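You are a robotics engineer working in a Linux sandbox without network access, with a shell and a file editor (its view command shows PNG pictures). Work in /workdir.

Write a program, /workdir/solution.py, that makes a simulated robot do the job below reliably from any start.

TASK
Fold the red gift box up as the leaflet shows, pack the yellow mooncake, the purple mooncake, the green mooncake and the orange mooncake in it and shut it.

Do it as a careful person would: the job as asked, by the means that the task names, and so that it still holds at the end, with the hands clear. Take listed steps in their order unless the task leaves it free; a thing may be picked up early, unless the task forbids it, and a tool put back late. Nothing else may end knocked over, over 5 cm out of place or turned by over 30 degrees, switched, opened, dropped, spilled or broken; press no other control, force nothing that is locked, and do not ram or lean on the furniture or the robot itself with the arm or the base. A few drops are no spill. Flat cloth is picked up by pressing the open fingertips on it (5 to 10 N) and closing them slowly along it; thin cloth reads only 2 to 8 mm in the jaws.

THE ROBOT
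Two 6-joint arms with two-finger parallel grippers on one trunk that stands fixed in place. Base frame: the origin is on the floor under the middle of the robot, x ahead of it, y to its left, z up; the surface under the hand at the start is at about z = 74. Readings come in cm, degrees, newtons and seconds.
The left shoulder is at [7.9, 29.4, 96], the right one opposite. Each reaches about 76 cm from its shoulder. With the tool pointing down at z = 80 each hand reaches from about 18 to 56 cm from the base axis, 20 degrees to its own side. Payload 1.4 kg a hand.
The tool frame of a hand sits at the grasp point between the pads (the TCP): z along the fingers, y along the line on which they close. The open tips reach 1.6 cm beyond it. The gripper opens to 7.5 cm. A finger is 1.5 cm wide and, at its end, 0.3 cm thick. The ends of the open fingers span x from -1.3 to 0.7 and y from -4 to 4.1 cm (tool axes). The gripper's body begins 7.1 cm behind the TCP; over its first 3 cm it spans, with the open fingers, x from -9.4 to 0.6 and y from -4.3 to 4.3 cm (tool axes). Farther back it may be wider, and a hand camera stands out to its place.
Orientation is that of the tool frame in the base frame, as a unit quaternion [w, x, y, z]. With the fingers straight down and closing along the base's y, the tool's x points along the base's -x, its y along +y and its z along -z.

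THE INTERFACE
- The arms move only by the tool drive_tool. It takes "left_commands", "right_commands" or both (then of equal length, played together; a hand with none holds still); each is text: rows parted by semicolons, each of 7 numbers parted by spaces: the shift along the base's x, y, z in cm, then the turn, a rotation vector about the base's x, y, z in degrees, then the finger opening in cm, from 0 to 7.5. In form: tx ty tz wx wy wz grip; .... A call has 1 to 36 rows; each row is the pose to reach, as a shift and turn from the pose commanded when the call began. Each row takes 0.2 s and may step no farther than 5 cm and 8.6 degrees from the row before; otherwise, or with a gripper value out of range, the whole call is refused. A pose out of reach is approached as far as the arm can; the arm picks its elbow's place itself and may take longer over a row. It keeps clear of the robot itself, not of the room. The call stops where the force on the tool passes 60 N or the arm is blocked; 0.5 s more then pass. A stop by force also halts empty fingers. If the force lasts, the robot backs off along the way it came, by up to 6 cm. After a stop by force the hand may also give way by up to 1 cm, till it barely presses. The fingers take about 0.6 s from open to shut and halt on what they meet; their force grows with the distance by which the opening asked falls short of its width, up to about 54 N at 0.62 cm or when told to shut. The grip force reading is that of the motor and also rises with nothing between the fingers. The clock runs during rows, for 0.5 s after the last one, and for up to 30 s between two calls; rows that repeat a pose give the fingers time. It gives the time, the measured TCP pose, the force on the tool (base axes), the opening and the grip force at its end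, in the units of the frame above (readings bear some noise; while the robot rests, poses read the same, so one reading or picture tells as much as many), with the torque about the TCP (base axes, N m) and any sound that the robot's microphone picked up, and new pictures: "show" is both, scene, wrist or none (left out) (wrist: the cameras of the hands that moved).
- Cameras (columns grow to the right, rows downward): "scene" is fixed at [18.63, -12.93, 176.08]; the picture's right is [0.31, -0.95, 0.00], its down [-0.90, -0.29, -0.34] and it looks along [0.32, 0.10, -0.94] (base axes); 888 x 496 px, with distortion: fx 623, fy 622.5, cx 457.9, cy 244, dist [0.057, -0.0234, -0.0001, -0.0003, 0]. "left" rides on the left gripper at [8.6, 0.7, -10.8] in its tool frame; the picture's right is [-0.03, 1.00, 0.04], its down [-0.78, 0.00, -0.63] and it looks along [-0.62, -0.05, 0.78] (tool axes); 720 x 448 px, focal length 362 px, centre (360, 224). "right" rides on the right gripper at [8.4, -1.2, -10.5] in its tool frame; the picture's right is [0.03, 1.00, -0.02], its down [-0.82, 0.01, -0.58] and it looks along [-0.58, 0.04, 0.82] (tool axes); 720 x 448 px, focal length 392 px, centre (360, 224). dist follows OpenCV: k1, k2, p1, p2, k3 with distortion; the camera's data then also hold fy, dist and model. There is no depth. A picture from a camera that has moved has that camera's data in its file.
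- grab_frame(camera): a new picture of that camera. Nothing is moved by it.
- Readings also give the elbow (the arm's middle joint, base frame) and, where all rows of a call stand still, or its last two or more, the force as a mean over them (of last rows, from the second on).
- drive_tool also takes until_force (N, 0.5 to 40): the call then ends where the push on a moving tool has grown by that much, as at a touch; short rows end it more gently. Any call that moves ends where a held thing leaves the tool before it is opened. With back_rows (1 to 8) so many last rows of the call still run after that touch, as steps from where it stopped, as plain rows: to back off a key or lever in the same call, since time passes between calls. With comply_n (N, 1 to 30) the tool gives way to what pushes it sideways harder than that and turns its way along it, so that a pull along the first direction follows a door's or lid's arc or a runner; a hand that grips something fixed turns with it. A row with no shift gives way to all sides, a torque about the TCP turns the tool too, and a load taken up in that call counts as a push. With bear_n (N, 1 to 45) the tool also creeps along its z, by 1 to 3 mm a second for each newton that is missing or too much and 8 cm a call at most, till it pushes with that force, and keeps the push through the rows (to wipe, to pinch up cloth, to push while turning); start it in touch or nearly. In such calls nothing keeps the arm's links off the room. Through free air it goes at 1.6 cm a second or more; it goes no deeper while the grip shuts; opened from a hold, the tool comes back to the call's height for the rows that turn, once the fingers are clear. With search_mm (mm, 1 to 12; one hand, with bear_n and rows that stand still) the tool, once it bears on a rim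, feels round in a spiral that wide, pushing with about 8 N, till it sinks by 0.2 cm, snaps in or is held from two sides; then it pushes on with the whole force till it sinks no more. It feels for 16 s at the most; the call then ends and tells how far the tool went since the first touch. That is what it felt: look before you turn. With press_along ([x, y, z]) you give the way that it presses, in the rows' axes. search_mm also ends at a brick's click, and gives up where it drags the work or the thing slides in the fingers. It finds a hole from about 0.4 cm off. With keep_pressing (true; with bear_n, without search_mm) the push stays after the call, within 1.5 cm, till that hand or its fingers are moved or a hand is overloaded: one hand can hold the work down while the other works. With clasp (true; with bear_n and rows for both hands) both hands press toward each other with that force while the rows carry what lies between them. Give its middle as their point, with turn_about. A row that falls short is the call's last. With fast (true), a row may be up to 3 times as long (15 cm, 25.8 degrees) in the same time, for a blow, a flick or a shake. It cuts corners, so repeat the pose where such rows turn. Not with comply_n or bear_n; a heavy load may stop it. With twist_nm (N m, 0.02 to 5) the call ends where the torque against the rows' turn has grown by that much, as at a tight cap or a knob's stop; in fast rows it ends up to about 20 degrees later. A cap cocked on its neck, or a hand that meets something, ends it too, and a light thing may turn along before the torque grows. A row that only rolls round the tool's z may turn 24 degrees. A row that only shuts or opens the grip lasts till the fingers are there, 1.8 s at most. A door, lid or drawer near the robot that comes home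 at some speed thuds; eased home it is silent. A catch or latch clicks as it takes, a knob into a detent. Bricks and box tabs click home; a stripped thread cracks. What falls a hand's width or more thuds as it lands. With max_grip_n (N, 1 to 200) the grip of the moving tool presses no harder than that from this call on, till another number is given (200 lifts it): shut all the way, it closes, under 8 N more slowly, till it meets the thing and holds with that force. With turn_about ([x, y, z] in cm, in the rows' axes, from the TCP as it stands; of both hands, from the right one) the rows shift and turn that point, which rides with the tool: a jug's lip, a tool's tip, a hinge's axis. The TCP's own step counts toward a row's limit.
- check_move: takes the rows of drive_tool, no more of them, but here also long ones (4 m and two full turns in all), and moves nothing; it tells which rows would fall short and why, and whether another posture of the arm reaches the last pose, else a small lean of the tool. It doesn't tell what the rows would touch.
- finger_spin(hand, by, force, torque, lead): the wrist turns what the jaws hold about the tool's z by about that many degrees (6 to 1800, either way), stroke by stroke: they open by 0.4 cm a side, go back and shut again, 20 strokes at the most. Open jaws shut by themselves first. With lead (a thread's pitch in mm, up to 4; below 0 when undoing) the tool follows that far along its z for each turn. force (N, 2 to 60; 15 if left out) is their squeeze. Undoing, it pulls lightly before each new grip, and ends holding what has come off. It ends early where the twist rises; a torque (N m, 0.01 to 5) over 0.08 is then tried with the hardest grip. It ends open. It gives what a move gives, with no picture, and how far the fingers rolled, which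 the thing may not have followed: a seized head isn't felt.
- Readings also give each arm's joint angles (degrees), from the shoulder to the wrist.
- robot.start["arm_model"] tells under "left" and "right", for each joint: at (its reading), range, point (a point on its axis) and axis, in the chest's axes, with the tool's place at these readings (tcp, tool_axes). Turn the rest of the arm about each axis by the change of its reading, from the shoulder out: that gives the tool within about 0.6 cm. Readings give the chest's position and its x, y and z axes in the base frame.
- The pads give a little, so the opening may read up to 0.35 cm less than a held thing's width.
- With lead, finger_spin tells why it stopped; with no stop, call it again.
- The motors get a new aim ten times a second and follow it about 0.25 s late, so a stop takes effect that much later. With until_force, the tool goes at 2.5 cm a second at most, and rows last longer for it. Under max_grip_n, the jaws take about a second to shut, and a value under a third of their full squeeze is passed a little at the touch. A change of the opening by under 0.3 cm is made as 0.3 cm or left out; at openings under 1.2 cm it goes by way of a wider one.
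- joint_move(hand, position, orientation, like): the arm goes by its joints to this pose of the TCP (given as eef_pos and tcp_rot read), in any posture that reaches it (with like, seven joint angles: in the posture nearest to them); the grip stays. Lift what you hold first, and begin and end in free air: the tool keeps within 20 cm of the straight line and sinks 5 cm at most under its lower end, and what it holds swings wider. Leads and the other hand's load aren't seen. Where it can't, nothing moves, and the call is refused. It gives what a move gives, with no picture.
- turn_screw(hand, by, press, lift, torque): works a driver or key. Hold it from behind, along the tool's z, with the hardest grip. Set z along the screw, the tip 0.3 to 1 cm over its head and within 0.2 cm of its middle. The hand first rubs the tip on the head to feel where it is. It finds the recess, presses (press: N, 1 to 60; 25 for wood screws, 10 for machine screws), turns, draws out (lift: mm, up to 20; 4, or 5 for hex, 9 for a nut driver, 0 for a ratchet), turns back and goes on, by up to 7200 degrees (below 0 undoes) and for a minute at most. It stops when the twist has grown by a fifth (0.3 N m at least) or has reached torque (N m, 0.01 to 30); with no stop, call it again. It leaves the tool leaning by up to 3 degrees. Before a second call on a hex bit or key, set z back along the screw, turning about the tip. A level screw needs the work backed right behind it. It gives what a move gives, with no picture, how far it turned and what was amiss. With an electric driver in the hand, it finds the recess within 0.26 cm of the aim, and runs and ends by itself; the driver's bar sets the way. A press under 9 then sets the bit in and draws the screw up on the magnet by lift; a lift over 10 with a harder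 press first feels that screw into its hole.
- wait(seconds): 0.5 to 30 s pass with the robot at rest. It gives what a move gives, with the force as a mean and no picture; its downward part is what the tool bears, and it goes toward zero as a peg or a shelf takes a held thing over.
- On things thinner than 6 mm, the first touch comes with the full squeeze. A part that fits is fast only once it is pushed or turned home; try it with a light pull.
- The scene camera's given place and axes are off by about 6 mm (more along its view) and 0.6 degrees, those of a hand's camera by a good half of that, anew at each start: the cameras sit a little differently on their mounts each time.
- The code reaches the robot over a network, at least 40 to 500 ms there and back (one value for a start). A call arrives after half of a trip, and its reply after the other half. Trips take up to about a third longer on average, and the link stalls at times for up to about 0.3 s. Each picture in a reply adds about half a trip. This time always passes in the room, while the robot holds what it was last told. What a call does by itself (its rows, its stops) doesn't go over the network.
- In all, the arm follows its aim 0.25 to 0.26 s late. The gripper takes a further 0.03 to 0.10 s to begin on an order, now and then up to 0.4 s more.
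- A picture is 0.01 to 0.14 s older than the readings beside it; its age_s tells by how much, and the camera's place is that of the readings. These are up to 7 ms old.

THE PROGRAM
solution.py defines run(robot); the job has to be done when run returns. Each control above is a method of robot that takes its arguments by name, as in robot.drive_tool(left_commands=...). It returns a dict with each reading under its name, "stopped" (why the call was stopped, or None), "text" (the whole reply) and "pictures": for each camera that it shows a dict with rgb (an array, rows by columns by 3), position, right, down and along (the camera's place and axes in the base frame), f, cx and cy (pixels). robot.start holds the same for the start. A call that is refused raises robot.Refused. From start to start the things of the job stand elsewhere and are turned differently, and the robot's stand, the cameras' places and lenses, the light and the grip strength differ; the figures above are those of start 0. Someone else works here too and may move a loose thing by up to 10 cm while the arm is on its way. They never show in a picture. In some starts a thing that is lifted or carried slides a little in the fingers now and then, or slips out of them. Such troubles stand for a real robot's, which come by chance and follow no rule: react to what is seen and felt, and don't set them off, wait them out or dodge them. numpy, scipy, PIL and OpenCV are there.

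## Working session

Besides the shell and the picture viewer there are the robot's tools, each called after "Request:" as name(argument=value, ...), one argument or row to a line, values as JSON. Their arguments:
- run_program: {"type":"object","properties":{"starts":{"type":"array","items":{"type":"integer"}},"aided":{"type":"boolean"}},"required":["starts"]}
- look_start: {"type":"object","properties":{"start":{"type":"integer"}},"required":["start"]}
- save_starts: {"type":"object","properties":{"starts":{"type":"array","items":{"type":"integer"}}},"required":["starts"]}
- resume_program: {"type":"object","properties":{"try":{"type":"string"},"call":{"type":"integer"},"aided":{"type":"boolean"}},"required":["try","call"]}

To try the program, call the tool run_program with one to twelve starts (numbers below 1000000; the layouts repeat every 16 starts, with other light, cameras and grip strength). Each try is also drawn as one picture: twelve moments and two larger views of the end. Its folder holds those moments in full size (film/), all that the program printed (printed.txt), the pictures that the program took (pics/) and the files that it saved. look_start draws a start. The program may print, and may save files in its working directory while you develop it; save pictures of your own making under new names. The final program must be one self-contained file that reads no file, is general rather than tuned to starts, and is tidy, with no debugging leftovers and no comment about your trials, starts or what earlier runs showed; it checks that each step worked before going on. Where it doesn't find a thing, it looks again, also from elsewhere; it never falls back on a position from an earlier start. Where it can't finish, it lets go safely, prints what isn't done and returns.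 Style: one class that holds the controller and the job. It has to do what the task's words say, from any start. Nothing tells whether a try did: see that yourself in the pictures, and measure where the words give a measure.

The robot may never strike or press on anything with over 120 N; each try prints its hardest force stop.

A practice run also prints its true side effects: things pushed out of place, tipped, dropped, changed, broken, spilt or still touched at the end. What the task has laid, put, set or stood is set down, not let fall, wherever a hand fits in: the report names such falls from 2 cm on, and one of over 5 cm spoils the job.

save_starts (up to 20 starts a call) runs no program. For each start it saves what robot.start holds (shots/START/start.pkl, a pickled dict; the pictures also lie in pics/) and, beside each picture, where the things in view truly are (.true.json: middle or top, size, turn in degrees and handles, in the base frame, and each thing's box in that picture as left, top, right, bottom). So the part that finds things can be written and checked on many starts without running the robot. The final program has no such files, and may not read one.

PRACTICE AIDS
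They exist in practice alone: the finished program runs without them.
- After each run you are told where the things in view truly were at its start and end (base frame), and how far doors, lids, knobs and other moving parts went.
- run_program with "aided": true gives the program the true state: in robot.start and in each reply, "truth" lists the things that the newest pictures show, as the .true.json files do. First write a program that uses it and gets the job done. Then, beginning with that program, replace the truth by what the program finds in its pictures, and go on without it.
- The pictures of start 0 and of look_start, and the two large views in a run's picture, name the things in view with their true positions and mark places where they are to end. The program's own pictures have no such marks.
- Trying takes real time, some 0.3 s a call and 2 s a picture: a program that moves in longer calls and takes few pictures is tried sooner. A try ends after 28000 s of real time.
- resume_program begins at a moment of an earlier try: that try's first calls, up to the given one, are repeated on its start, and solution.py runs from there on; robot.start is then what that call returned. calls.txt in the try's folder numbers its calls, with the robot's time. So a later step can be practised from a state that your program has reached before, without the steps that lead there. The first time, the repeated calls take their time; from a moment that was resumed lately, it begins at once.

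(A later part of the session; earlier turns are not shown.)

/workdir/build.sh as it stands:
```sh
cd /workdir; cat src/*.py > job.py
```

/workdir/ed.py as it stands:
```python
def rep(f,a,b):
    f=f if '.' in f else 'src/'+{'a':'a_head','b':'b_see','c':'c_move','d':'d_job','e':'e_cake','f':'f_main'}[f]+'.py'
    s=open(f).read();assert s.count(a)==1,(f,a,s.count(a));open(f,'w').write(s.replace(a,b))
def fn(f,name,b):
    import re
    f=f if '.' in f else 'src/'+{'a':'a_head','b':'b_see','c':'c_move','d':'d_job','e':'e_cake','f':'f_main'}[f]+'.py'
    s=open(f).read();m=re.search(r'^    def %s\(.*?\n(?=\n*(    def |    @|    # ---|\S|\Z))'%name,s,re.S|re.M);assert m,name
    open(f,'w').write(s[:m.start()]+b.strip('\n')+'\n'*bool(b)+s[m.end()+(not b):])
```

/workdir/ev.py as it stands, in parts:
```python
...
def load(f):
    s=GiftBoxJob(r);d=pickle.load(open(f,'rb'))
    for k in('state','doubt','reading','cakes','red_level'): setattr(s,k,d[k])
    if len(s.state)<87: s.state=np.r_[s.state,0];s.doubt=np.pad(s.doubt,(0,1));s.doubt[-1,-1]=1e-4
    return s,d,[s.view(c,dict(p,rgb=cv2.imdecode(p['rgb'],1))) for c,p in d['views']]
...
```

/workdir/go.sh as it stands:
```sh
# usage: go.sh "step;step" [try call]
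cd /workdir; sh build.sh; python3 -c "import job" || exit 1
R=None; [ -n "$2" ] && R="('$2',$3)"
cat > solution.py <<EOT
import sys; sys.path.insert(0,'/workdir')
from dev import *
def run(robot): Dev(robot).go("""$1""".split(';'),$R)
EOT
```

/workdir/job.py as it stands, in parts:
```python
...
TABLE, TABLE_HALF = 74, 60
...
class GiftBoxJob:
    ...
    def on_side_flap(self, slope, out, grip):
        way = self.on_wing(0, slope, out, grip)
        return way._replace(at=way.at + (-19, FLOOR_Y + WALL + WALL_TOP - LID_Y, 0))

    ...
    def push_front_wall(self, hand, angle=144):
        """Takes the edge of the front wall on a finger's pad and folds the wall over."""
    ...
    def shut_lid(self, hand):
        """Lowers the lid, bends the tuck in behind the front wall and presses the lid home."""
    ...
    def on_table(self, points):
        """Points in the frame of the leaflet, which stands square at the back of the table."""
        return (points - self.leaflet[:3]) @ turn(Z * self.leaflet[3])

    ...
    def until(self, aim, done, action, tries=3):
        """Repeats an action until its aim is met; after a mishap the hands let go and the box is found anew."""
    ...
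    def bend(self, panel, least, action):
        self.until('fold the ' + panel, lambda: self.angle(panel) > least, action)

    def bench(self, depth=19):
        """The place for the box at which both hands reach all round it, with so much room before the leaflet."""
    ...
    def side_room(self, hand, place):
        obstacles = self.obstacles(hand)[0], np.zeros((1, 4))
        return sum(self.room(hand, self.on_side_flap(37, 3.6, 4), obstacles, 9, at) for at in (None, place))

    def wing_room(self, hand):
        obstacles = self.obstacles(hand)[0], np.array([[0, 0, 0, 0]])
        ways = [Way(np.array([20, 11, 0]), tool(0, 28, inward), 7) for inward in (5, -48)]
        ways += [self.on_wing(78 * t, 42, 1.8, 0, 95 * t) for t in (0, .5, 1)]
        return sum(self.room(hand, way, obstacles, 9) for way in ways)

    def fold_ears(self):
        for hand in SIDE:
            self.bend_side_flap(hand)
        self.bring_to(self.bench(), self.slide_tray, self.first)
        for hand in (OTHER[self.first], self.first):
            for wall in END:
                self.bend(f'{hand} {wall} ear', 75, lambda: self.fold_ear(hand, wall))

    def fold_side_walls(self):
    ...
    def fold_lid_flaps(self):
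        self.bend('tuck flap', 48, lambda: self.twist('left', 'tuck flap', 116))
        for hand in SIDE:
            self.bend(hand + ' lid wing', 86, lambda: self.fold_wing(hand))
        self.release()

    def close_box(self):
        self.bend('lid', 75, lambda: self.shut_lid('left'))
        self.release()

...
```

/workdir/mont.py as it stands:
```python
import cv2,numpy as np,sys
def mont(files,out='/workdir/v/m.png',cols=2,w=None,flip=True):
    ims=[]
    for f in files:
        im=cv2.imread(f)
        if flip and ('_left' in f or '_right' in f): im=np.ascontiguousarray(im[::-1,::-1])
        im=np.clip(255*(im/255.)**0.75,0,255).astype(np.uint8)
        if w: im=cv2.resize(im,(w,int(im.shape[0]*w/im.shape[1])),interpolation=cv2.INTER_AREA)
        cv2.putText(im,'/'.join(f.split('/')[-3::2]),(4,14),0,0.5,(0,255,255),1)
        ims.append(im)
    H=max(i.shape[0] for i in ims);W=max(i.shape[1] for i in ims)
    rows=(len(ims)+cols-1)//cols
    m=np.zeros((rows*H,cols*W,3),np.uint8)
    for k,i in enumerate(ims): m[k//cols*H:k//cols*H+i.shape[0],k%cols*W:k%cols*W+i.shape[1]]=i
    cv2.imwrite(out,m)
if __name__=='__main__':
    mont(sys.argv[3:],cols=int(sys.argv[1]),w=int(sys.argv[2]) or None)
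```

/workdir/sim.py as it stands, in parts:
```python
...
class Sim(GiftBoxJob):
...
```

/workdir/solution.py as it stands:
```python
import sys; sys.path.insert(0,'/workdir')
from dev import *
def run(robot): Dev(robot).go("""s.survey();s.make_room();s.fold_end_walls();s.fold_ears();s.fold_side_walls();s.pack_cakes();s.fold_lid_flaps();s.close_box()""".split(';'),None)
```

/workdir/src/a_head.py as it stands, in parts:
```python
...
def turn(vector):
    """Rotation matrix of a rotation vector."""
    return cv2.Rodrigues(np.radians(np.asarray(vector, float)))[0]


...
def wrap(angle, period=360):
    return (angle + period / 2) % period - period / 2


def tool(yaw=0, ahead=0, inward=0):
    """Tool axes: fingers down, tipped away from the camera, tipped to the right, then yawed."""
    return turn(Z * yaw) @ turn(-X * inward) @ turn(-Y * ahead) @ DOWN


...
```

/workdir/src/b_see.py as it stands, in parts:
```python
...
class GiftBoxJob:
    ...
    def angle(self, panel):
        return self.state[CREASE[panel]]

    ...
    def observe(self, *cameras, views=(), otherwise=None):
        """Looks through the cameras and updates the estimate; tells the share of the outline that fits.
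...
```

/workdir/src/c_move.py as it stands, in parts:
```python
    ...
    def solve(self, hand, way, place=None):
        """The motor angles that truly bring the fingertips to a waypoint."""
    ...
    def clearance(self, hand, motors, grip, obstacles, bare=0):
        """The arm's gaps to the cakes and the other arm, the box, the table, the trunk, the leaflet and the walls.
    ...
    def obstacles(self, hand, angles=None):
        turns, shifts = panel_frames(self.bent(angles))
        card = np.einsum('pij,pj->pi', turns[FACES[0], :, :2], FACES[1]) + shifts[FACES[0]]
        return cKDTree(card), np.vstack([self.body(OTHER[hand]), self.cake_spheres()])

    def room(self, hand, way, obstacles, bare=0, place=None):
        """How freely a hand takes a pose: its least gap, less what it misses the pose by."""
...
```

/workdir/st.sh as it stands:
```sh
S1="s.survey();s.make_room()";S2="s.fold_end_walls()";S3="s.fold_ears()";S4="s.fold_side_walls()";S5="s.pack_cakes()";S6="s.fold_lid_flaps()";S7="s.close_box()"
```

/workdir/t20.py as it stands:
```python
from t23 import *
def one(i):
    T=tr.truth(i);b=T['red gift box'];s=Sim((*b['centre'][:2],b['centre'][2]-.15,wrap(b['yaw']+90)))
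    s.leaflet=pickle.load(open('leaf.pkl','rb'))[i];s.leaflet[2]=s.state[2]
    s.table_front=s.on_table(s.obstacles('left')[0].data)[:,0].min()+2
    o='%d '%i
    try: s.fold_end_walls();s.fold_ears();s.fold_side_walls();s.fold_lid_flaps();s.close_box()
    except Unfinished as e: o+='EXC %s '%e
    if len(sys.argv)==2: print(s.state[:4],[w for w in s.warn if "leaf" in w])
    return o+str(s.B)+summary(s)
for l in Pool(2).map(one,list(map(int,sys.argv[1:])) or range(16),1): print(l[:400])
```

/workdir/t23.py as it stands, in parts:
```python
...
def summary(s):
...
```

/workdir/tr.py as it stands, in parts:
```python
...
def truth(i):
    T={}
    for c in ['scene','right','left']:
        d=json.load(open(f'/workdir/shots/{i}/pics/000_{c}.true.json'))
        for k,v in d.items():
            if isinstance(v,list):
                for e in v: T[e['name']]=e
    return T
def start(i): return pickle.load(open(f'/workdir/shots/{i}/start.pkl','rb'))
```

```bash
cd /workdir && cat src/a_head.py
```

```text
"""Folds a roll-end gift box from its flat blank, packs four mooncakes and shuts the lid.

Lengths are in cm and angles in degrees.  The box frame has its origin on the table under the
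middle of the box floor, X toward the lid and Y to the left.  Hand poses are those of the point
between the fingertips.  They are written for the left hand and mirrored for the right one.
"""
import re
from collections import namedtuple

import cv2
import numpy as np
from scipy.spatial import cKDTree
from scipy.spatial.distance import cdist
from scipy.spatial.transform import Rotation

X, Y, Z = np.eye(3)
SIDE = {'left': 1, 'right': -1}
OTHER = {'left': 'right', 'right': 'left'}
CAKE_HUES = {'purple': (215, 340), 'green': (75, 200), 'yellow': (13, 75), 'orange': (13, 75)}   # the last two go alike
TABLE, TABLE_HALF = 74, 60
CAKE_HEIGHT = 2.4
CAKE_GRIP = 4       # N; well under what dents a cake
SLOPES = (22, 42)   # of the fingers, to pass the front wall and the open lid with a cake
LEAFLET_HALF, LEAFLET_LENGTH, LEAFLET_LEAN = 21, 29.7, 27

# A waypoint; what is left out stays as it was.  `push` is the force that the fingertips exert.
Way = namedtuple('Way', 'at axes grip push', defaults=(None,) * 4)


def turn(vector):
    """Rotation matrix of a rotation vector."""
    return cv2.Rodrigues(np.radians(np.asarray(vector, float)))[0]


def turn_of(matrix):
    """Rotation vector of a rotation matrix."""
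    return Rotation.from_matrix(matrix).as_rotvec(degrees=True)


def sin(angle):
    return np.sin(np.radians(angle))


def cos(angle):
    return np.cos(np.radians(angle))


def bearing(x, y):
    return np.degrees(np.arctan2(y, x))


def wrap(angle, period=360):
    return (angle + period / 2) % period - period / 2


def tool(yaw=0, ahead=0, inward=0):
    """Tool axes: fingers down, tipped away from the camera, tipped to the right, then yawed."""
    return turn(Z * yaw) @ turn(-X * inward) @ turn(-Y * ahead) @ DOWN


def beads(start, end, radii, count):
    """A row of spheres, each as x, y, z, radius."""
    return np.c_[np.linspace(start, end, count), np.linspace(*radii, count)]


# ---------------------------------------------------------------------------- the arm

DOWN = np.diag([-1., 1, -1])
UPPER_ARM, FOREARM, WRIST_LINK = 26.4, np.array([24.5, 0, 6]), 7.4
WRIST_TO_TIP, TCP_TO_TIP = np.array([4.4, 0, 18.23]), 1.6
LOWEST = np.array([-146, -86, -72, -176, -86, -115.])
HIGHEST = np.array([146, 116, 83, -3, 86, 115.])
STIFFNESS = np.array([80, 80, 80, 10, 10, 10.])        # N m per radian

FINGER = np.vstack([beads([.3, .2, -.25], [-.6, 1.2, -6.6], (.25, 1.2), 8),
                    beads([-.4, .2, -.25], [-5, 1, -5.4], (.25, 1), 8),
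                    beads([-1.2, .5, -2.6], [-2.8, 1.2, -6.6], (.5, 1.2), 3),
                    beads([-4.6, 1.1, -6.9], [-8.3, 1.1, -6.9], (1.1, 1.1), 3)])
FINGER_EDGES = np.array([[x, k * (.35 + .28 * up), -up] for up in np.arange(0, 6.1, .25)
                         for x in (.55, -.65 - up) for k in (1, -1)])
PALM = np.vstack([beads([x, -3.2, -9], [x, 3.2, -9], (1.2, 1.2), 4) for x in (-.6, -3.1, -5.7, -8.2)]
                 + [beads([-4.4, 0, -12.1], [-4.4, 0, -19.6], (3, 3), 4),
                    beads([0, .3, -13.3], [7, .9, -13.3], (.8, .8), 5), [[9, 1, -13.3, 2]]])
HEEL = np.array([.6, 0, -8.7])                         # the palm's edge on the camera's side
WRIST = np.array([[8, 0, -7.4, 3.4], [6, 0, -7.4, 3.4], [3, 0, -3, 3], [0, -1, 0, 3.6], [0, 1, 0, 3.6]])
LOWER_LINK = beads([3, 0, 6], [22, 0, 6], (3.3, 3), 7)
UPPER_LINK = beads([0, 0, 10], [0, 0, UPPER_ARM], (4.2, 4.5), 5)
TRUNK = np.array([[-10, -43.7, 76.5], [17.6, 43.7, 86.8]])      # with the gap that the robot keeps


def shoulder(hand):
    return np.array([6, 30 * SIDE[hand], 96.])


def links(hand, joints):
    """Origin and axes of the upper arm, the forearm, the wrist and the fingertips."""
    swing = turn(Z * joints[0])
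    upper, fore, wrist = (swing @ turn(Y * pitch) for pitch in np.cumsum(joints[1:4]))
    axes = wrist @ turn(X * joints[4]) @ turn(Z * joints[5]) @ DOWN
    root = shoulder(hand) + 2 * swing[:, 0]
    elbow = root + UPPER_ARM * upper[:, 2]
    knuckle = elbow + fore @ FOREARM
    tip = knuckle - WRIST_LINK * wrist[:, 2] + axes @ WRIST_TO_TIP
    return (root, upper), (elbow, fore), (knuckle, wrist), (tip, axes)


def jacobian(hand, joints):
    """Motion of the fingertips (shift, then turn) per radian of each joint."""
    (root, upper), (elbow, _), (knuckle, wrist), (tip, axes) = links(hand, joints)
    centre = tip - axes @ WRIST_TO_TIP
    about = np.array([Z, upper[:, 1], upper[:, 1], upper[:, 1], wrist[:, 0], -axes[:, 2]])
    arms = tip - np.array([shoulder(hand), root, elbow, knuckle, centre, centre])
    return np.c_[np.cross(about, arms), about].T


def solve_arm(hand, tip, axes, offsets=0):
    """Motor angles for a fingertip pose; at the joints' limits the place counts more than the axes."""
    centre = tip - axes @ WRIST_TO_TIP - shoulder(hand)
    swing = bearing(*centre[:2])
    m = turn(-Z * swing) @ axes @ DOWN
    pitch = bearing(m[2, 2], m[0, 2])
    out = np.hypot(*centre[:2]) - 2 + WRIST_LINK * sin(pitch)
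    up = centre[2] + WRIST_LINK * cos(pitch)
    fore = np.linalg.norm(FOREARM)
    bend = (out ** 2 + up ** 2 - UPPER_ARM ** 2 - fore ** 2) / (2 * UPPER_ARM * fore)
    bend = np.degrees(np.arccos(np.clip(bend, -1, 1)))
    lift = bearing(up, out) - bearing(UPPER_ARM + fore * cos(bend), fore * sin(bend))
    elbow = bend - 90 + bearing(FOREARM[0], FOREARM[2])
    exact = np.array([swing, lift, elbow, pitch - lift - elbow,
                      -bearing(np.hypot(*m[1, :2]), m[1, 2]), bearing(m[1, 1], m[1, 0])]) - offsets
    joints = np.clip(exact, LOWEST, HIGHEST)
    if (joints == exact).all():
        return joints
    weight = np.array([1, 1, 1, 3, 3, 3.])
    for _ in range(15):
        at, has = links(hand, joints + offsets)[3]
        miss = np.r_[tip - at, cv2.Rodrigues(axes @ has.T)[0][:, 0]] * weight
        slope = jacobian(hand, joints + offsets) * weight[:, None]
        for _ in range(3):
            step = np.degrees(np.linalg.solve(slope.T @ slope + .3 * np.eye(6), slope.T @ miss))
            slope[:, ((joints <= LOWEST) & (step < 0)) | ((joints >= HIGHEST) & (step > 0))] = 0
        joints = np.clip(joints + step / max(1, np.abs(step).max() / 15), LOWEST, HIGHEST)
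        if np.abs(step).max() < .05:
            break
    return joints


# ---------------------------------------------------------------------------- the blank

CARD = .3
FLOOR_X, FLOOR_Y, WALL = 6.4, 9.8, 6.3
EAR_Y, EAR, WALL_TOP, FLAP = 9.5, 6., .7, 13.1
LID_Y, LID, WING, TUCK = 8.76, 12.5, 5.35, 5.8
RIDGE = FLOOR_X + WALL + LID
SPRING = .022       # N cm for each cm of a crease and each degree beyond its angle of rest
Panel = namedtuple('Panel', 'parent pivot axis outline')


def set_after(angle):
    """The angle to which a crease springs back after it has been held at this one."""
    return .62 * (angle - 10)


def cut_blank():
    """The panels as they lie flat, each hinged to its parent."""
    panels = {}

    def add(name, parent, pivot, away, outline):
        panels[name] = Panel(parent, np.array([*pivot, CARD / 2]), np.cross(away, Z), np.array(outline))

    def both(half):
        return half + [(x, -y) for x, y in reversed(half)]

    top, end = FLOOR_X + WALL, FLOOR_X + WALL + LID
    add('floor', None, (0, 0), X, both([(-FLOOR_X, FLOOR_Y), (FLOOR_X, FLOOR_Y)]))
    for wall, e in (('front', -1), ('back', 1)):
        add(wall + ' wall', 'floor', (e * FLOOR_X, 0), e * X, both([(e * FLOOR_X, EAR_Y), (e * top, EAR_Y)]))
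    add('lid', 'back wall', (top, 0), X, both([(top, LID_Y), (end, LID_Y)]))
    corner = [(end + TUCK - 2.8 + 2.8 * sin(a), 5.45 + 2.8 * cos(a)) for a in (0, 30, 60, 90)]
    add('tuck flap', 'lid', (end, 0), X, both([(end, 8.25)] + corner))
    ear = np.array([(6.7, EAR_Y), (6.7, EAR_Y + EAR), (10.8, EAR_Y + EAR), (12.2, 13.2), (12.4, EAR_Y)])
    wing = np.array([(13, LID_Y), (13.2, 9.7), (13.9, 10.9), (15.2, 12.3),
                     (18.1, LID_Y + WING), (22.6, LID_Y + WING), (24.6, LID_Y)])
    creases = FLOOR_Y + np.array([0, WALL, WALL + WALL_TOP, FLAP])
    strips = (('outer wall', FLOOR_X, FLOOR_X), ('wall top', 6.05, 6.05), ('inner wall', 6.05, 5.8))
    for side, k in SIDE.items():
        for wall, e in (('front', -1), ('back', 1)):
            add(f'{side} {wall} ear', wall + ' wall', (0, k * EAR_Y), k * Y, ear * (e, k))
        add(side + ' lid wing', 'lid', (0, k * LID_Y), k * Y, wing * (1, k))
        parent = 'floor'
        for (name, a, b), near, far in zip(strips, k * creases, k * creases[1:]):
            add(f'{side} {name}', parent, (0, near), k * Y, [(-a, near), (-b, far), (b, far), (a, near)])
            parent = f'{side} {name}'
    return panels


def trace_rims(panels):
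    """Each panel's bounding lines, and points on its rim: panel, x, y, outward normal, is it a cut."""
    bounds = np.tile([0, 0, 1.], (len(panels), 10, 1))
    points = []
    for i, panel in enumerate(panels.values()):
        for j, (a, b) in enumerate(zip(panel.outline, np.roll(panel.outline, -1, 0))):
            length = np.linalg.norm(b - a)
            normal = (b - a)[::-1] * (1, -1) / length
            normal *= np.sign(normal @ (a - panel.outline.mean(0)))
            bounds[i, j] = *normal, normal @ a
            count = max(1, int(length / .7))
            points += [(i, *(a + (b - a) * (n + .5) / count), *normal) for n in range(count)]
    points = np.array(points)
    points = points[(points[:, 1] > -12) | (np.abs(points[:, 2]) > 1.3)]       # not at the thumb notch
    beyond = points[:, 1:3] + .1 * points[:, 3:]
    joined = (bounds[..., :2] @ beyond.T < bounds[..., 2:]).all(1).any(0)
    return bounds, np.c_[points, ~joined]


def dot_faces(bounds, rim):
    """Points all over the panels: the panel of each, and its place on the flat blank."""
    grid = np.mgrid[-13:32:1.2, -24:24:1.2].reshape(2, -1)
    panel, spot = np.nonzero((bounds[..., :2] @ grid < bounds[..., 2:]).all(1))
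    return np.r_[panel, rim[:, 0].astype(int)], np.r_[grid.T[spot], rim[:, 1:3]]


PANELS = cut_blank()
NAMES = list(PANELS)
BOUNDS, RIM = trace_rims(PANELS)
FACES = dot_faces(BOUNDS, RIM)


def carried_by(name):
    """The panel and those on which it hangs."""
    return [name] + carried_by(PANELS[name].parent) if name else []


HANGS_ON = np.array([[other in carried_by(name) for other in NAMES[1:]] for name in NAMES])

# ---------------------------------------------------------------------------- what is estimated
# One vector holds the box (x, y, z, heading), its crease angles, the errors of the arms (base shift
# and turn, joint offsets, tool turn), of the cameras' mounts and of the newest pictures, and
# last how far the box has rocked back onto its back wall.

CREASE = {name: 3 + i for i, name in enumerate(NAMES) if i}
ARM = {'left': slice(20, 35), 'right': slice(35, 50)}
MOUNT = {'left': slice(50, 56), 'right': slice(56, 62), 'scene': slice(62, 68)}
JITTER = {'left': slice(68, 74), 'right': slice(74, 80), 'scene': slice(80, 86)}
ROCK = 86
ARM_SPREAD = [.55] * 3 + [.6] * 3 + [.3, .4, .4, 2, 2, 2] + [.2] * 3
MOUNT_SPREAD = [.35] * 3 + [.3] * 3
JITTER_SPREAD = [.08] * 3 + [.15] * 3
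FIRST_SPREAD = np.array([3, 3, 1.5, 5] + [.1] * 16 + ARM_SPREAD * 2 + MOUNT_SPREAD * 2
                        + [.7, .7, 1.2, .7, .7, .7] + JITTER_SPREAD * 3 + [.01])


def panel_frames(state):
    """For each panel, the turn and the shift that take it from the flat blank to its place."""
    heading, rock = turn(Z * state[3]), turn(Y * state[ROCK])
    turns, shifts = [heading @ rock], [state[:3] + heading @ (X - rock @ X) * FLOOR_X]
    for name in NAMES[1:]:
        panel = PANELS[name]
        parent = NAMES.index(panel.parent)
        fold = turn(panel.axis * state[CREASE[name]])
        turns.append(turns[parent] @ fold)
        shifts.append(shifts[parent] + turns[parent] @ (panel.pivot - fold @ panel.pivot))
    return np.array(turns), np.array(shifts)


def true_links(state, hand, motors):
    """The arm's links where they truly are at these motor angles."""
    error = state[ARM[hand]]
    base, foot = turn(error[3:6]), shoulder(hand)
    frames = [(foot + error[:3] + base @ (at - foot), base @ axes)
              for at, axes in links(hand, motors + error[6:12])]
    return frames[:3] + [(frames[3][0], frames[3][1] @ turn(error[12:]))]


def on_leaflet(pose, spots):
    """Points of the leaflet, given across (-1 to 1) and up its face (0 to 1)."""
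    x, y, z, heading = pose
    side, up = (spots * np.array([LEAFLET_HALF, LEAFLET_LENGTH])).T
    back = up * sin(LEAFLET_LEAN)
    return np.stack([x + back * cos(heading) - side * sin(heading), y + back * sin(heading) + side * cos(heading),
                     z + up * cos(LEAFLET_LEAN)], -1)


def project(picture, pose, points):
    """Pixels at which a camera with this pose sees the points."""
    seen = (points - pose[0]) @ pose[1]
    flat = seen[..., :2] / np.maximum(seen[..., 2:], .5)
    if 'dist' in picture:
        r = np.minimum((flat ** 2).sum(-1, keepdims=True), 2.5)
        k1, k2, _, _, k3 = picture['dist']
        flat = flat * (1 + r * (k1 + r * (k2 + r * k3)))
    return flat * (picture['f'], picture.get('fy', picture['f'])) + (picture['cx'], picture['cy'])


def sample(image, pixels):
    return cv2.remap(image, pixels.astype(np.float32), None, cv2.INTER_LINEAR)


def redness(rgb):
    smooth = cv2.GaussianBlur(rgb.astype(np.float32), (0, 0), .6)
    return (smooth[..., 0] - smooth[..., 1]) / (smooth[..., 0] + smooth[..., 1] + 12)


WORLD = np.zeros(4)
SIDE_WALL = ('outer wall', 'wall top', 'inner wall')
END = {'front': -1, 'back': 1}
TRAVEL = {'ear': (-75, 126), 'lid': (0, 94), 'flap': (0, 106)}      # where other than 0 to 126
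SURE = .5       # the share of the expected outline that has to be found
LOOSE = 6       # a crease angle in more doubt than this is searched for over its whole range
```

```bash
cd /workdir && cat >> sim.py <<'E'
    def refind(s): pass
E
cat t23.py | cut -c1-220 | head -30; time python3 t20.py 1 8 2>&1 | tail -20 | cut -c1-400
```

```text
import os;os.environ['OMP_NUM_THREADS']=os.environ['OPENBLAS_NUM_THREADS']='1'
from sim import *
import sys,pickle
from multiprocessing import Pool
def summary(s):
    o={}
    for w in s.warn:
        p=w.split()[0].split('>');k=[x for x in p if x not in('travel','follow','steer','squeeze','until','bend','steady','hold_down','latch','let_go','slide_box')][-1]+':'+w.split()[1]
        for n,v in re.findall(r'(trunk|leaf|arm):(\S+)',w):
            if float(v)<(-.6 if n=='arm' else 0): o[k,n]=min(o.get((k,n),9),float(v))
        m=re.search(r'miss (\S+)cm (\d+)',w)
        if m and (int(m[2])>7 if p[-1]!='travel' else int(m[2])>25): o[k,'deg']=max(o.get((k,'deg'),0),int(m[2]))
    return ' | '.join('%s %s%s'%(*k,v) for k,v in o.items())
def one(p):
    s=Sim((p[0],p[1],74,p[2]),bw=58,llw=25);s.leaflet[0]=110;s.slide_box=lambda *a:0
    try: s.push_front_wall('left');s.fold_ears();s.fold_side_walls();s.fold_lid_flaps();s.close_box()
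    except Unfinished as e: return str(p)+' EXC '+str(e)
    return str(p)+' '+summary(s)
if __name__=='__main__':
    for l in Pool(2).map(one,[(44,0,0),(41,0,0),(38,0,0),(47,0,0),(44,6,0),(44,12,0),(44,0,10),(44,0,-10),(41,0,-10),(41,6,-10),(41,-6,-10),(41,-6,-18),(41,6,10),(41,6,18),(41,12,0),(41,12,10)],1): print(l[:420])
Trying again to fold the right inner wall, as the right hand has no free way.
Trying again to fold the right inner wall, as the right hand has no free way.
Trying again to fold the right inner wall, as the right hand has no free way.
Trying again to slide the box into reach, as I could not fold the right inner wall.
Trying again to fold the right inner wall, as the right hand has no free way.
Trying again to fold the right inner wall, as the right hand has no free way.
Trying again to fold the right inner wall, as the right hand has no free way.
Trying again to slide the box into reach, as I could not fold the right inner wall.
Trying again to fold the right inner wall, as the right hand has no free way.
Trying again to fold the right inner wall, as the right hand has no free way.
Trying again to fold the right inner wall, as the right hand has no free way.
Trying again to slide the box into reach, as I could not fold the right inner wall.
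1 [[35, 10, -12], [39, 8, -6], [42, 4, -9], [42, 4, -9], [42, 4, -9]]drag_blank:l deg17 | drag_blank:l leaf-0.3 | push_back_wall:l deg8 | twist:l deg25 | take_flap:l deg10 | slide_blank:l deg23 | twist:r arm-0.7
8 EXC I could not slide the box into reach [[43, 4, -3]]
real	0m10.252s
user	0m12.184s
sys	0m0.068s
```

```bash
cd /workdir && cat > t29.py <<'E'
from t23 import *
i=int(sys.argv[1])
T=tr.truth(i);b=T['red gift box'];s=Sim((*b['centre'][:2],b['centre'][2]-.15,wrap(b['yaw']+90)))
s.leaflet=pickle.load(open('leaf.pkl','rb'))[i];s.leaflet[2]=s.state[2]
s.table_front=s.on_table(s.obstacles('left')[0].data)[:,0].min()+2
print(s.state[:4],s.leaflet,s.table_front)
place=s.bench(32);print(place)
for h in SIDE:
    print(h,'wing',s.wing_room(h),'side',s.side_room(h,place))
    ob=s.obstacles(h)[0],np.zeros((1,4))
    for at in (None,place):
        w=s.on_side_flap(37,3.6,4);m=s.solve(h,w,at);print('  ',s.room(h,w,ob,9,at),s.clearance(h,m,4,ob,9),m)
    for ah in (25,10,0,-15,-25):
      for yaw in (0,180):
        o=[]
        for ang in (-4,48):
            w=Way(np.array([.3,20,1.]),turn(X*ang)@tool(yaw,ah),7.5);m=s.solve(h,w);o+=[round(s.room(h,w,ob,9),1),s.clearance(h,m,4,ob,9)]
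        print('  lever',ah,yaw,*o)
E
python3 t29.py 8 2>&1 | tail -30 | cut -c1-200; ls shots/8/pics
```

```text
[ 23.3 -22.5  73.6 -40. ] [ 46.  -42.   73.6 -38.9] -40.7850365754788
[43.   4.  73.6 -3. ]
left wing -13.74119147335417 side -8.987912022078103
   1.9999999999999618 [84.   6.6  5.4 10.  21.1] [-34.7  59.9 -14.3 -58.5 -52.9   7.1]
   -10.987912022078065 [ 90.6   inf   5.4  11.6 -11. ] [ 10.7  48.3   9.2 -59.1 -53.9  -6.8]
  lever 25 0 2.0 [82.8  7.7  7.2  7.2 24.7] 2.0 [81.3  2.8  3.   2.7 22.4]
  lever 25 180 -9.0 [82.9  7.3  7.6  7.2 20.3] -17.5 [81.8  3.1  3.4  5.3 18.9]
  lever 10 0 2.0 [82.9  8.3  8.5  9.4 21.9] 1.2 [81.3  3.3  3.6  3.1 20.5]
  lever 10 180 -8.3 [83.   6.8  7.1  8.4 22.2] -5.9 [77.7  0.1  0.4  1.5 21.6]
  lever 0 0 2.0 [82.9  8.3  8.6  7.9 19.4] -0.7 [81.4  3.9  4.2  3.5 20.4]
  lever 0 180 -7.9 [83.   6.1  6.4  7.5 23.8] -6.1 [76.8 -0.9 -0.6  0.3 21.8]
  lever -15 0 -0.6 [83.   7.9  8.   6.1 18.2] -8.6 [81.8  4.4  4.6  1.4 21.4]
  lever -15 180 -7.3 [81.4  4.7  5.   5.6 24. ] -6.7 [75.7 -1.2 -2.  -1.3 22.1]
  lever -25 0 -10.9 [83.3  8.1  8.1  6.2 18.6] -9.4 [82.   5.3  5.5  2.  21.3]
  lever -25 180 -7.1 [80.   3.5  3.8  3.3 24.1] -7.8 [75.  -2.5 -2.8 -2.1 22.4]
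right wing -19.491278102756528 side -3.693696136846069
   -5.693696136846007 [85.1  6.6  5.4 -5.6 18.7] [-101.2   33.5   52.6  -41.3   33.9   69.6]
   1.9999999999999378 [87.8  5.1  5.4 10.6  8.7] [  0.8  39.5  30.  -93.3  50.  -20.9]
  lever 25 0 -8.6 [84.2  7.6  7.6 -6.3 23.6] -6.4 [82.3  2.8  3.  -6.4 22.7]
  lever 25 180 -11.5 [84.2  7.6  7.5 -6.1 20.5] -7.1 [82.4  2.5  2.7 -5.9 14.4]
  lever 10 0 -5.8 [83.8  8.3  8.5 -6.2 22.5] -5.8 [82.3  3.2  3.4 -6.1 20.2]
  lever 10 180 -8.9 [84.1  7.9  7.9 -6.2 22. ] -6.0 [82.1  3.1  3.4 -6.3 17.2]
  lever 0 0 -4.8 [83.9  8.3  8.6 -5.9 20.4] -5.8 [82.4  3.2  3.4 -5.9 17.4]
  lever 0 180 -8.3 [84.2  7.8  7.7 -6.2 22.2] -7.1 [81.   3.2  3.4 -7.1 19.7]
  lever -15 0 -4.8 [84.   6.5  6.1 -4.8 14.7] -6.0 [82.4  1.6  1.8 -5.1 12.4]
  lever -15 180 -9.4 [84.1  6.   4.6 -6.3 24.5] -8.1 [79.4  1.6  1.8 -8.1 23.6]
  lever -25 0 -4.5 [84.   4.7  4.3 -4.5 11.2] -5.3 [82.5  0.3  0.6 -4.8  9.4]
  lever -25 180 -9.0 [82.8  5.4  3.6 -6.3 25.5] -7.5 [77.3  0.3  0.6 -7.5 25.1]
000_left.json
000_left.png
000_left.true.json
000_right.json
000_right.png
000_right.true.json
000_scene.json
000_scene.png
000_scene.true.json
```

View /workdir/shots/8/pics/000_scene.png

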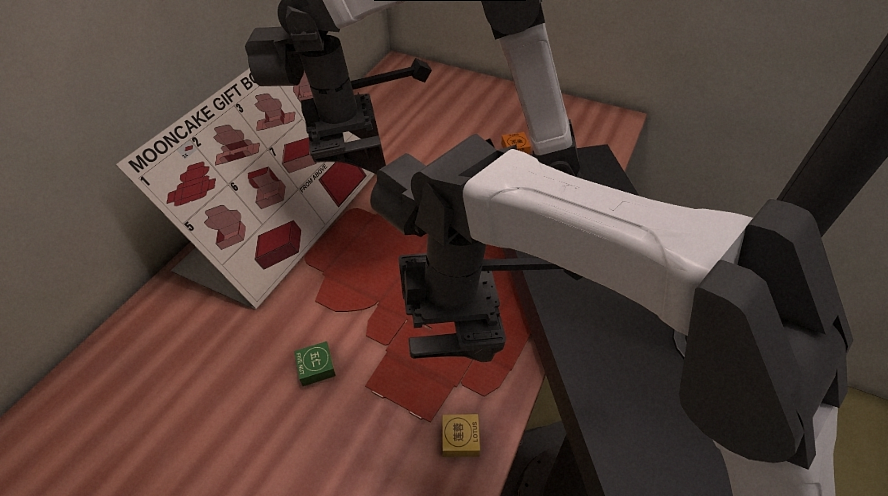

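```bash
cd /workdir && ls runs/097_start8 runs/097_start8/film | head -50 | tr '\n' ' '; python3 mont.py 4 480 shots/{0,1,2,3,4,5,6,7,9,10,11,12,13,14,15}/pics/000_scene.png
```

```text
runs/097_start8: at000.pkl at003.pkl at005.pkl calls.txt film film.png job_used.py joints.txt log.txt obs000.pkl obs003.pkl obs005.pkl pics printed.txt solution.py  runs/097_start8/film: 00_0s.png 01_0s.png 02_0s.png 03_5s.png 04_5s.png 05_5s.png 06_5s.png 07_5s.png 08_5s.png 09_10s.png 10_10s.png 11_10s.png 
```

View /workdir/v/m.png

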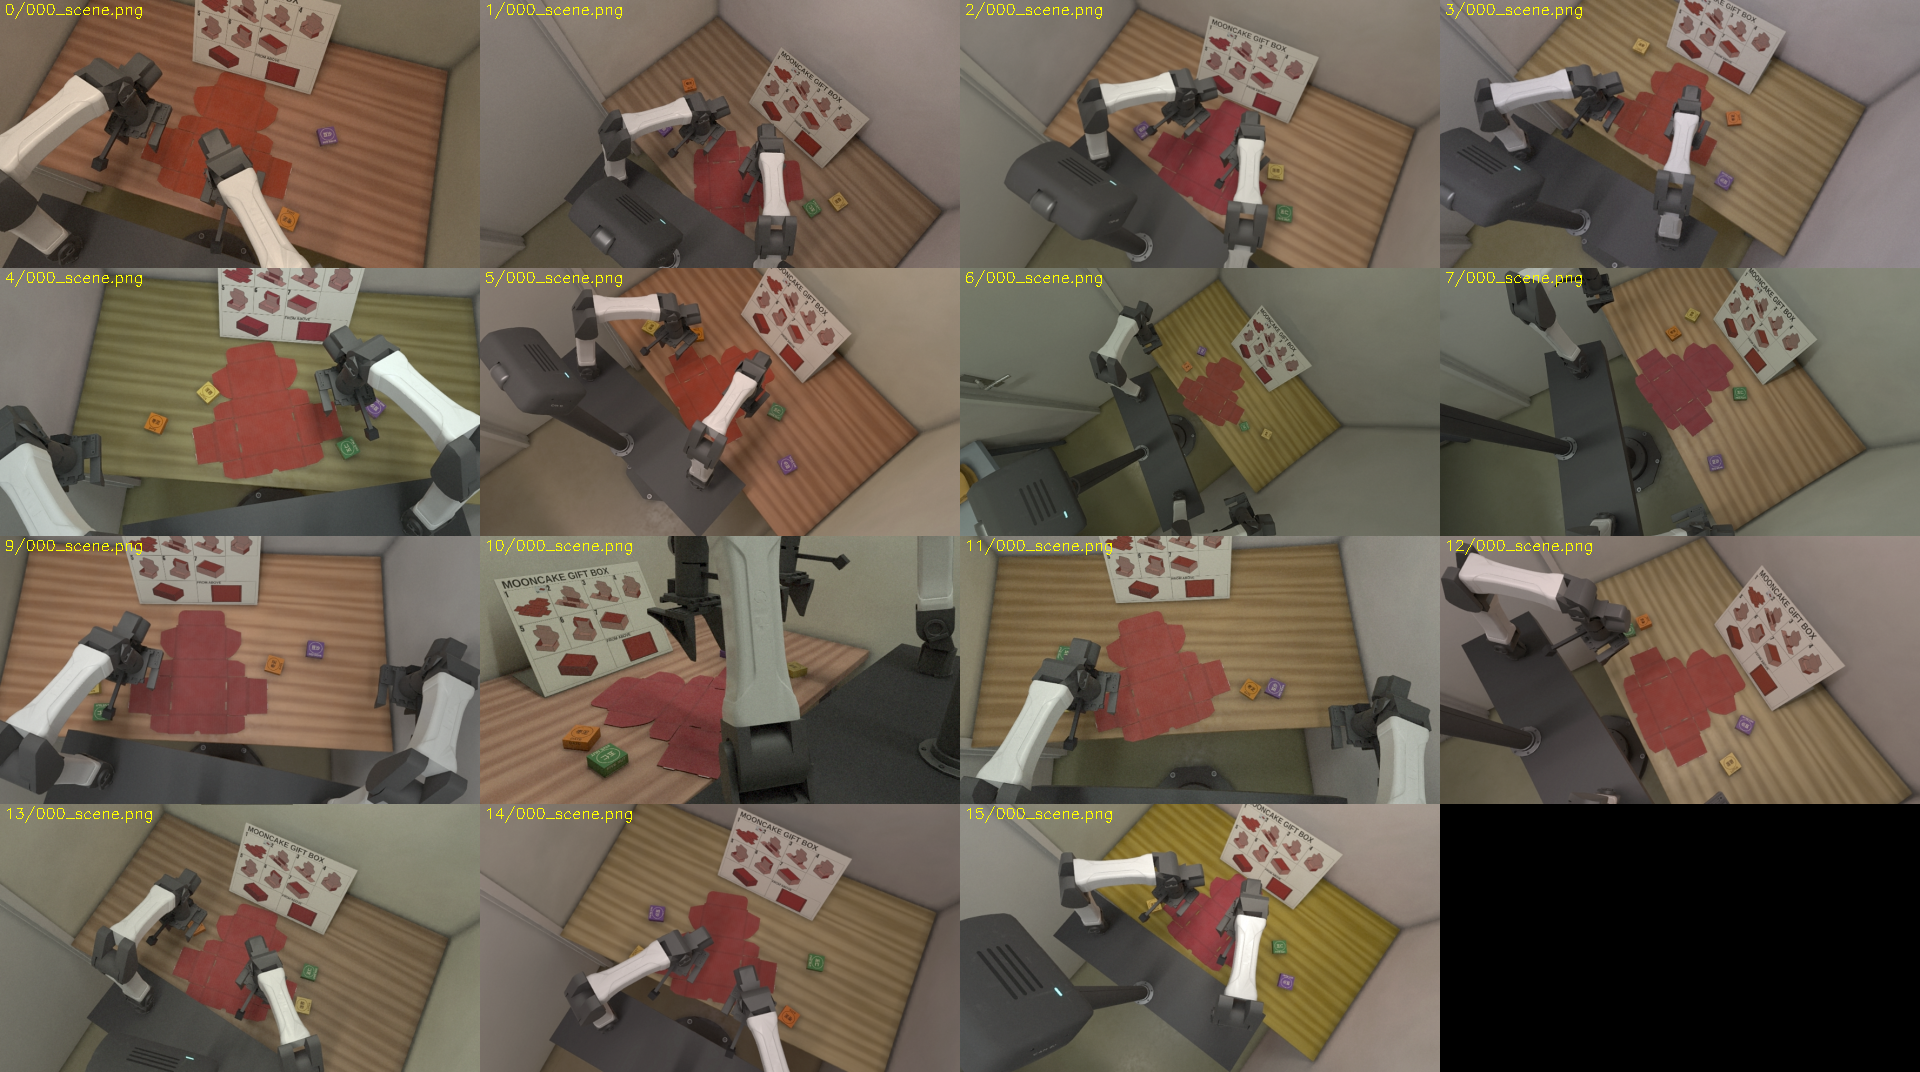

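```bash
cd /workdir && cat > t30.py <<'E'
from ev import *
for f in ('097_start4/obs940','097_start2/obs867','097_start6/obs940','097_start10/obs845'):
    s,d,V=load('runs/%s.pkl'%f)
    r=s.observe(views=V,otherwise={'lid':55,'tuck flap':55});print(f,round(r,2),round(s.angle('lid')),round(s.angle('tuck flap')),[d['T'].get(k,{}).get('now') for k in('lid','tuck flap')])
E
python3 t30.py 2>&1 | tail -8 | cut -c1-200
cat > t31.py <<'E'
from t23 import *
L=pickle.load(open('leaf.pkl','rb'))
def back(i,u,v):
    p=tr.start(i)['pictures']['scene'];z=tr.truth(i)['red gift box']['centre'][2]-.15
    K=np.array([[p['f'],0,p['cx']],[0,p.get('fy',p['f']),p['cy']],[0,0,1]]);x,y=cv2.undistortPoints(np.array([[[u,v]]],float),K,np.array(p.get('dist',[0]*5),float))[0,0]
    d=np.array(p['along'])+x*np.array(p['right'])+y*np.array(p['down']);P=np.array(p['position'])+d*(z-p['position'][2])/d[2]
    return ((P-L[i][:3])@turn(Z*L[i][3]))[:2]
k=888/480
print(8,back(8,390,52),back(8,647,112),back(8,0,495),back(8,0,412),back(8,500,495))
print(4,back(4,110*k,10*k),back(4,68*k,190*k))
print(6,back(6,258*k,10*k),back(6,382*k,158*k),back(6,298*k,223*k))
print(11,back(11,40*k,8*k),back(11,372*k,8*k),back(11,11*k,208*k))
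print(1,back(1,237*k,16*k),back(1,465*k,210*k))
print(2,back(2,456*k,129*k),back(2,85*k,135*k))
print(13,back(13,448*k,133*k),back(13,72*k,143*k))
print(0,back(0,448*k,70*k),back(0,24*k,108*k))
E
python3 t31.py 2>&1 | tail -9 | cut -c1-200
```

```text
097_start4/obs940 0.87 83 56 [83.7, 54.8]
097_start2/obs867 0.85 57 91 [55.1, 54.2]
097_start6/obs940 0.84 56 57 [55.2, 54.1]
097_start10/obs845 0.81 92 85 [91.2, 88.4]
8 [ 23.9 -61.9] [-45.  -66.7] [ 9.6 58.3] [20.4 51.1] [-49.1  28.5]
4 [18.1 62.5] [-46.5  62.1]
6 [17.7 63.3] [ 19.9 -64.8] [-47.3 -65.6]
11 [20.2 67.4] [ 25.9 -60.2] [-54.2  60.1]
1 [23.  66.2] [ 20.4 -63.7]
2 [ 16.5 -68.3] [-43.6  65.3]
13 [ 22.7 -63.3] [-52.4  61.7]
0 [ 23.6 -63.1] [-33.7  65.3]
```

```bash
cd /workdir && cat > e2.py <<'E'
from ed import *
rep('a','TABLE, TABLE_HALF = 74, 60','TABLE, TABLE_HALF = 74, 62')
rep('f',"""        self.bend('lid', 75, lambda: self.shut_lid('left'))
""","""        self.until('tuck the lid in', lambda: min(map(self.angle, ('lid', 'tuck flap'))) > 72, lambda: self.shut_lid('left'))
""")
E
python3 e2.py; sh build.sh
cat > t32.py <<'E'
from t23 import *
def one(p):
    s=Sim((p[0],p[1],73.6,p[2]),bw=58,llw=0);s.leaflet=pickle.load(open('leaf.pkl','rb'))[8];s.slide_box=lambda *a:0;s.first='right';s.bench=lambda *a:s.state[:4]
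    try: s.push_front_wall('left');s.fold_ears();s.fold_side_walls();s.fold_lid_flaps();s.close_box()
    except Unfinished as e: return str(p)+' EXC '+str(e)
    return str(p)+' '+summary(s)
for l in Pool(2).map(one,[(43,4,-3),(42,0,-6),(42,-4,-9),(42,-8,-12),(41,-8,-3),(41,-4,6),(44,-4,6),(40,-12,-15)],1): print(l[:520])
E
python3 t32.py 2>&1 | tail -9
```

```text
(43, 4, -3) fold_ear:l leaf-15.6 | inspect:l leaf-8.0 | fold_ear:r leaf-3.9 | raise_side:l leaf-4.7 | take_flap:l leaf-12.0 | twist:l leaf-7.7 | fold_wing:l leaf-9.8
(42, 0, -6) fold_ear:l leaf-11.7 | inspect:l leaf-4.1 | fold_ear:r leaf-5.3 | raise_side:l leaf-1.4 | take_flap:l leaf-8.9 | twist:l leaf-4.0 | fold_wing:l leaf-6.4
(42, -4, -9) fold_ear:l leaf-8.0 | inspect:l leaf-0.9 | fold_ear:r leaf-7.3 | take_flap:l leaf-6.1 | twist:l leaf-0.7 | fold_wing:l leaf-3.3
(42, -8, -12) fold_ear:l leaf-4.2 | fold_ear:l deg8 | fold_ear:r leaf-9.1 | take_flap:l leaf-2.9 | fold_wing:l leaf-0.1 | take_flap:r leaf-1.5 | shut_lid:l deg10
(41, -8, -3) fold_ear:l leaf-4.2 | fold_ear:r leaf-11.3 | take_flap:l leaf-1.4 | take_flap:r leaf-3.4 | twist:r leaf-0.4 | fold_wing:r leaf-0.7
(41, -4, 6) fold_ear:l leaf-6.6 | fold_ear:r leaf-8.2 | twist:l deg9 | take_flap:l leaf-2.9 | take_flap:r leaf-2.6 | fold_wing:r leaf-0.8
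(44, -4, 6) fold_ear:l leaf-8.4 | fold_ear:r leaf-8.3 | inspect:r leaf-0.3 | take_flap:l leaf-4.7 | fold_wing:l leaf-1.0 | take_flap:r leaf-4.0 | twist:r leaf-1.3 | fold_wing:r leaf-2.4
(40, -12, -15) lever:l deg23 | fold_ear:l deg9 | fold_ear:r trunk-0.8 | fold_ear:r leaf-9.4 | raise_side:r trunk-0.6 | roll_side:r trunk-0.5 | hold_wall:r trunk-1.0 | inspect:r trunk-1.0 | take_flap:r leaf-0.8 | shut_lid:l deg12
```

```bash
cd /workdir && . ./st.sh; sh go.sh "$S1;$S2;$S3;$S4;$S5;$S6;$S7"; rm -rf src_098; cp -r src src_098; df -h /workdir | tail -1
```

```text
/dev/vda        252G  3.6G   78G   5% /
```

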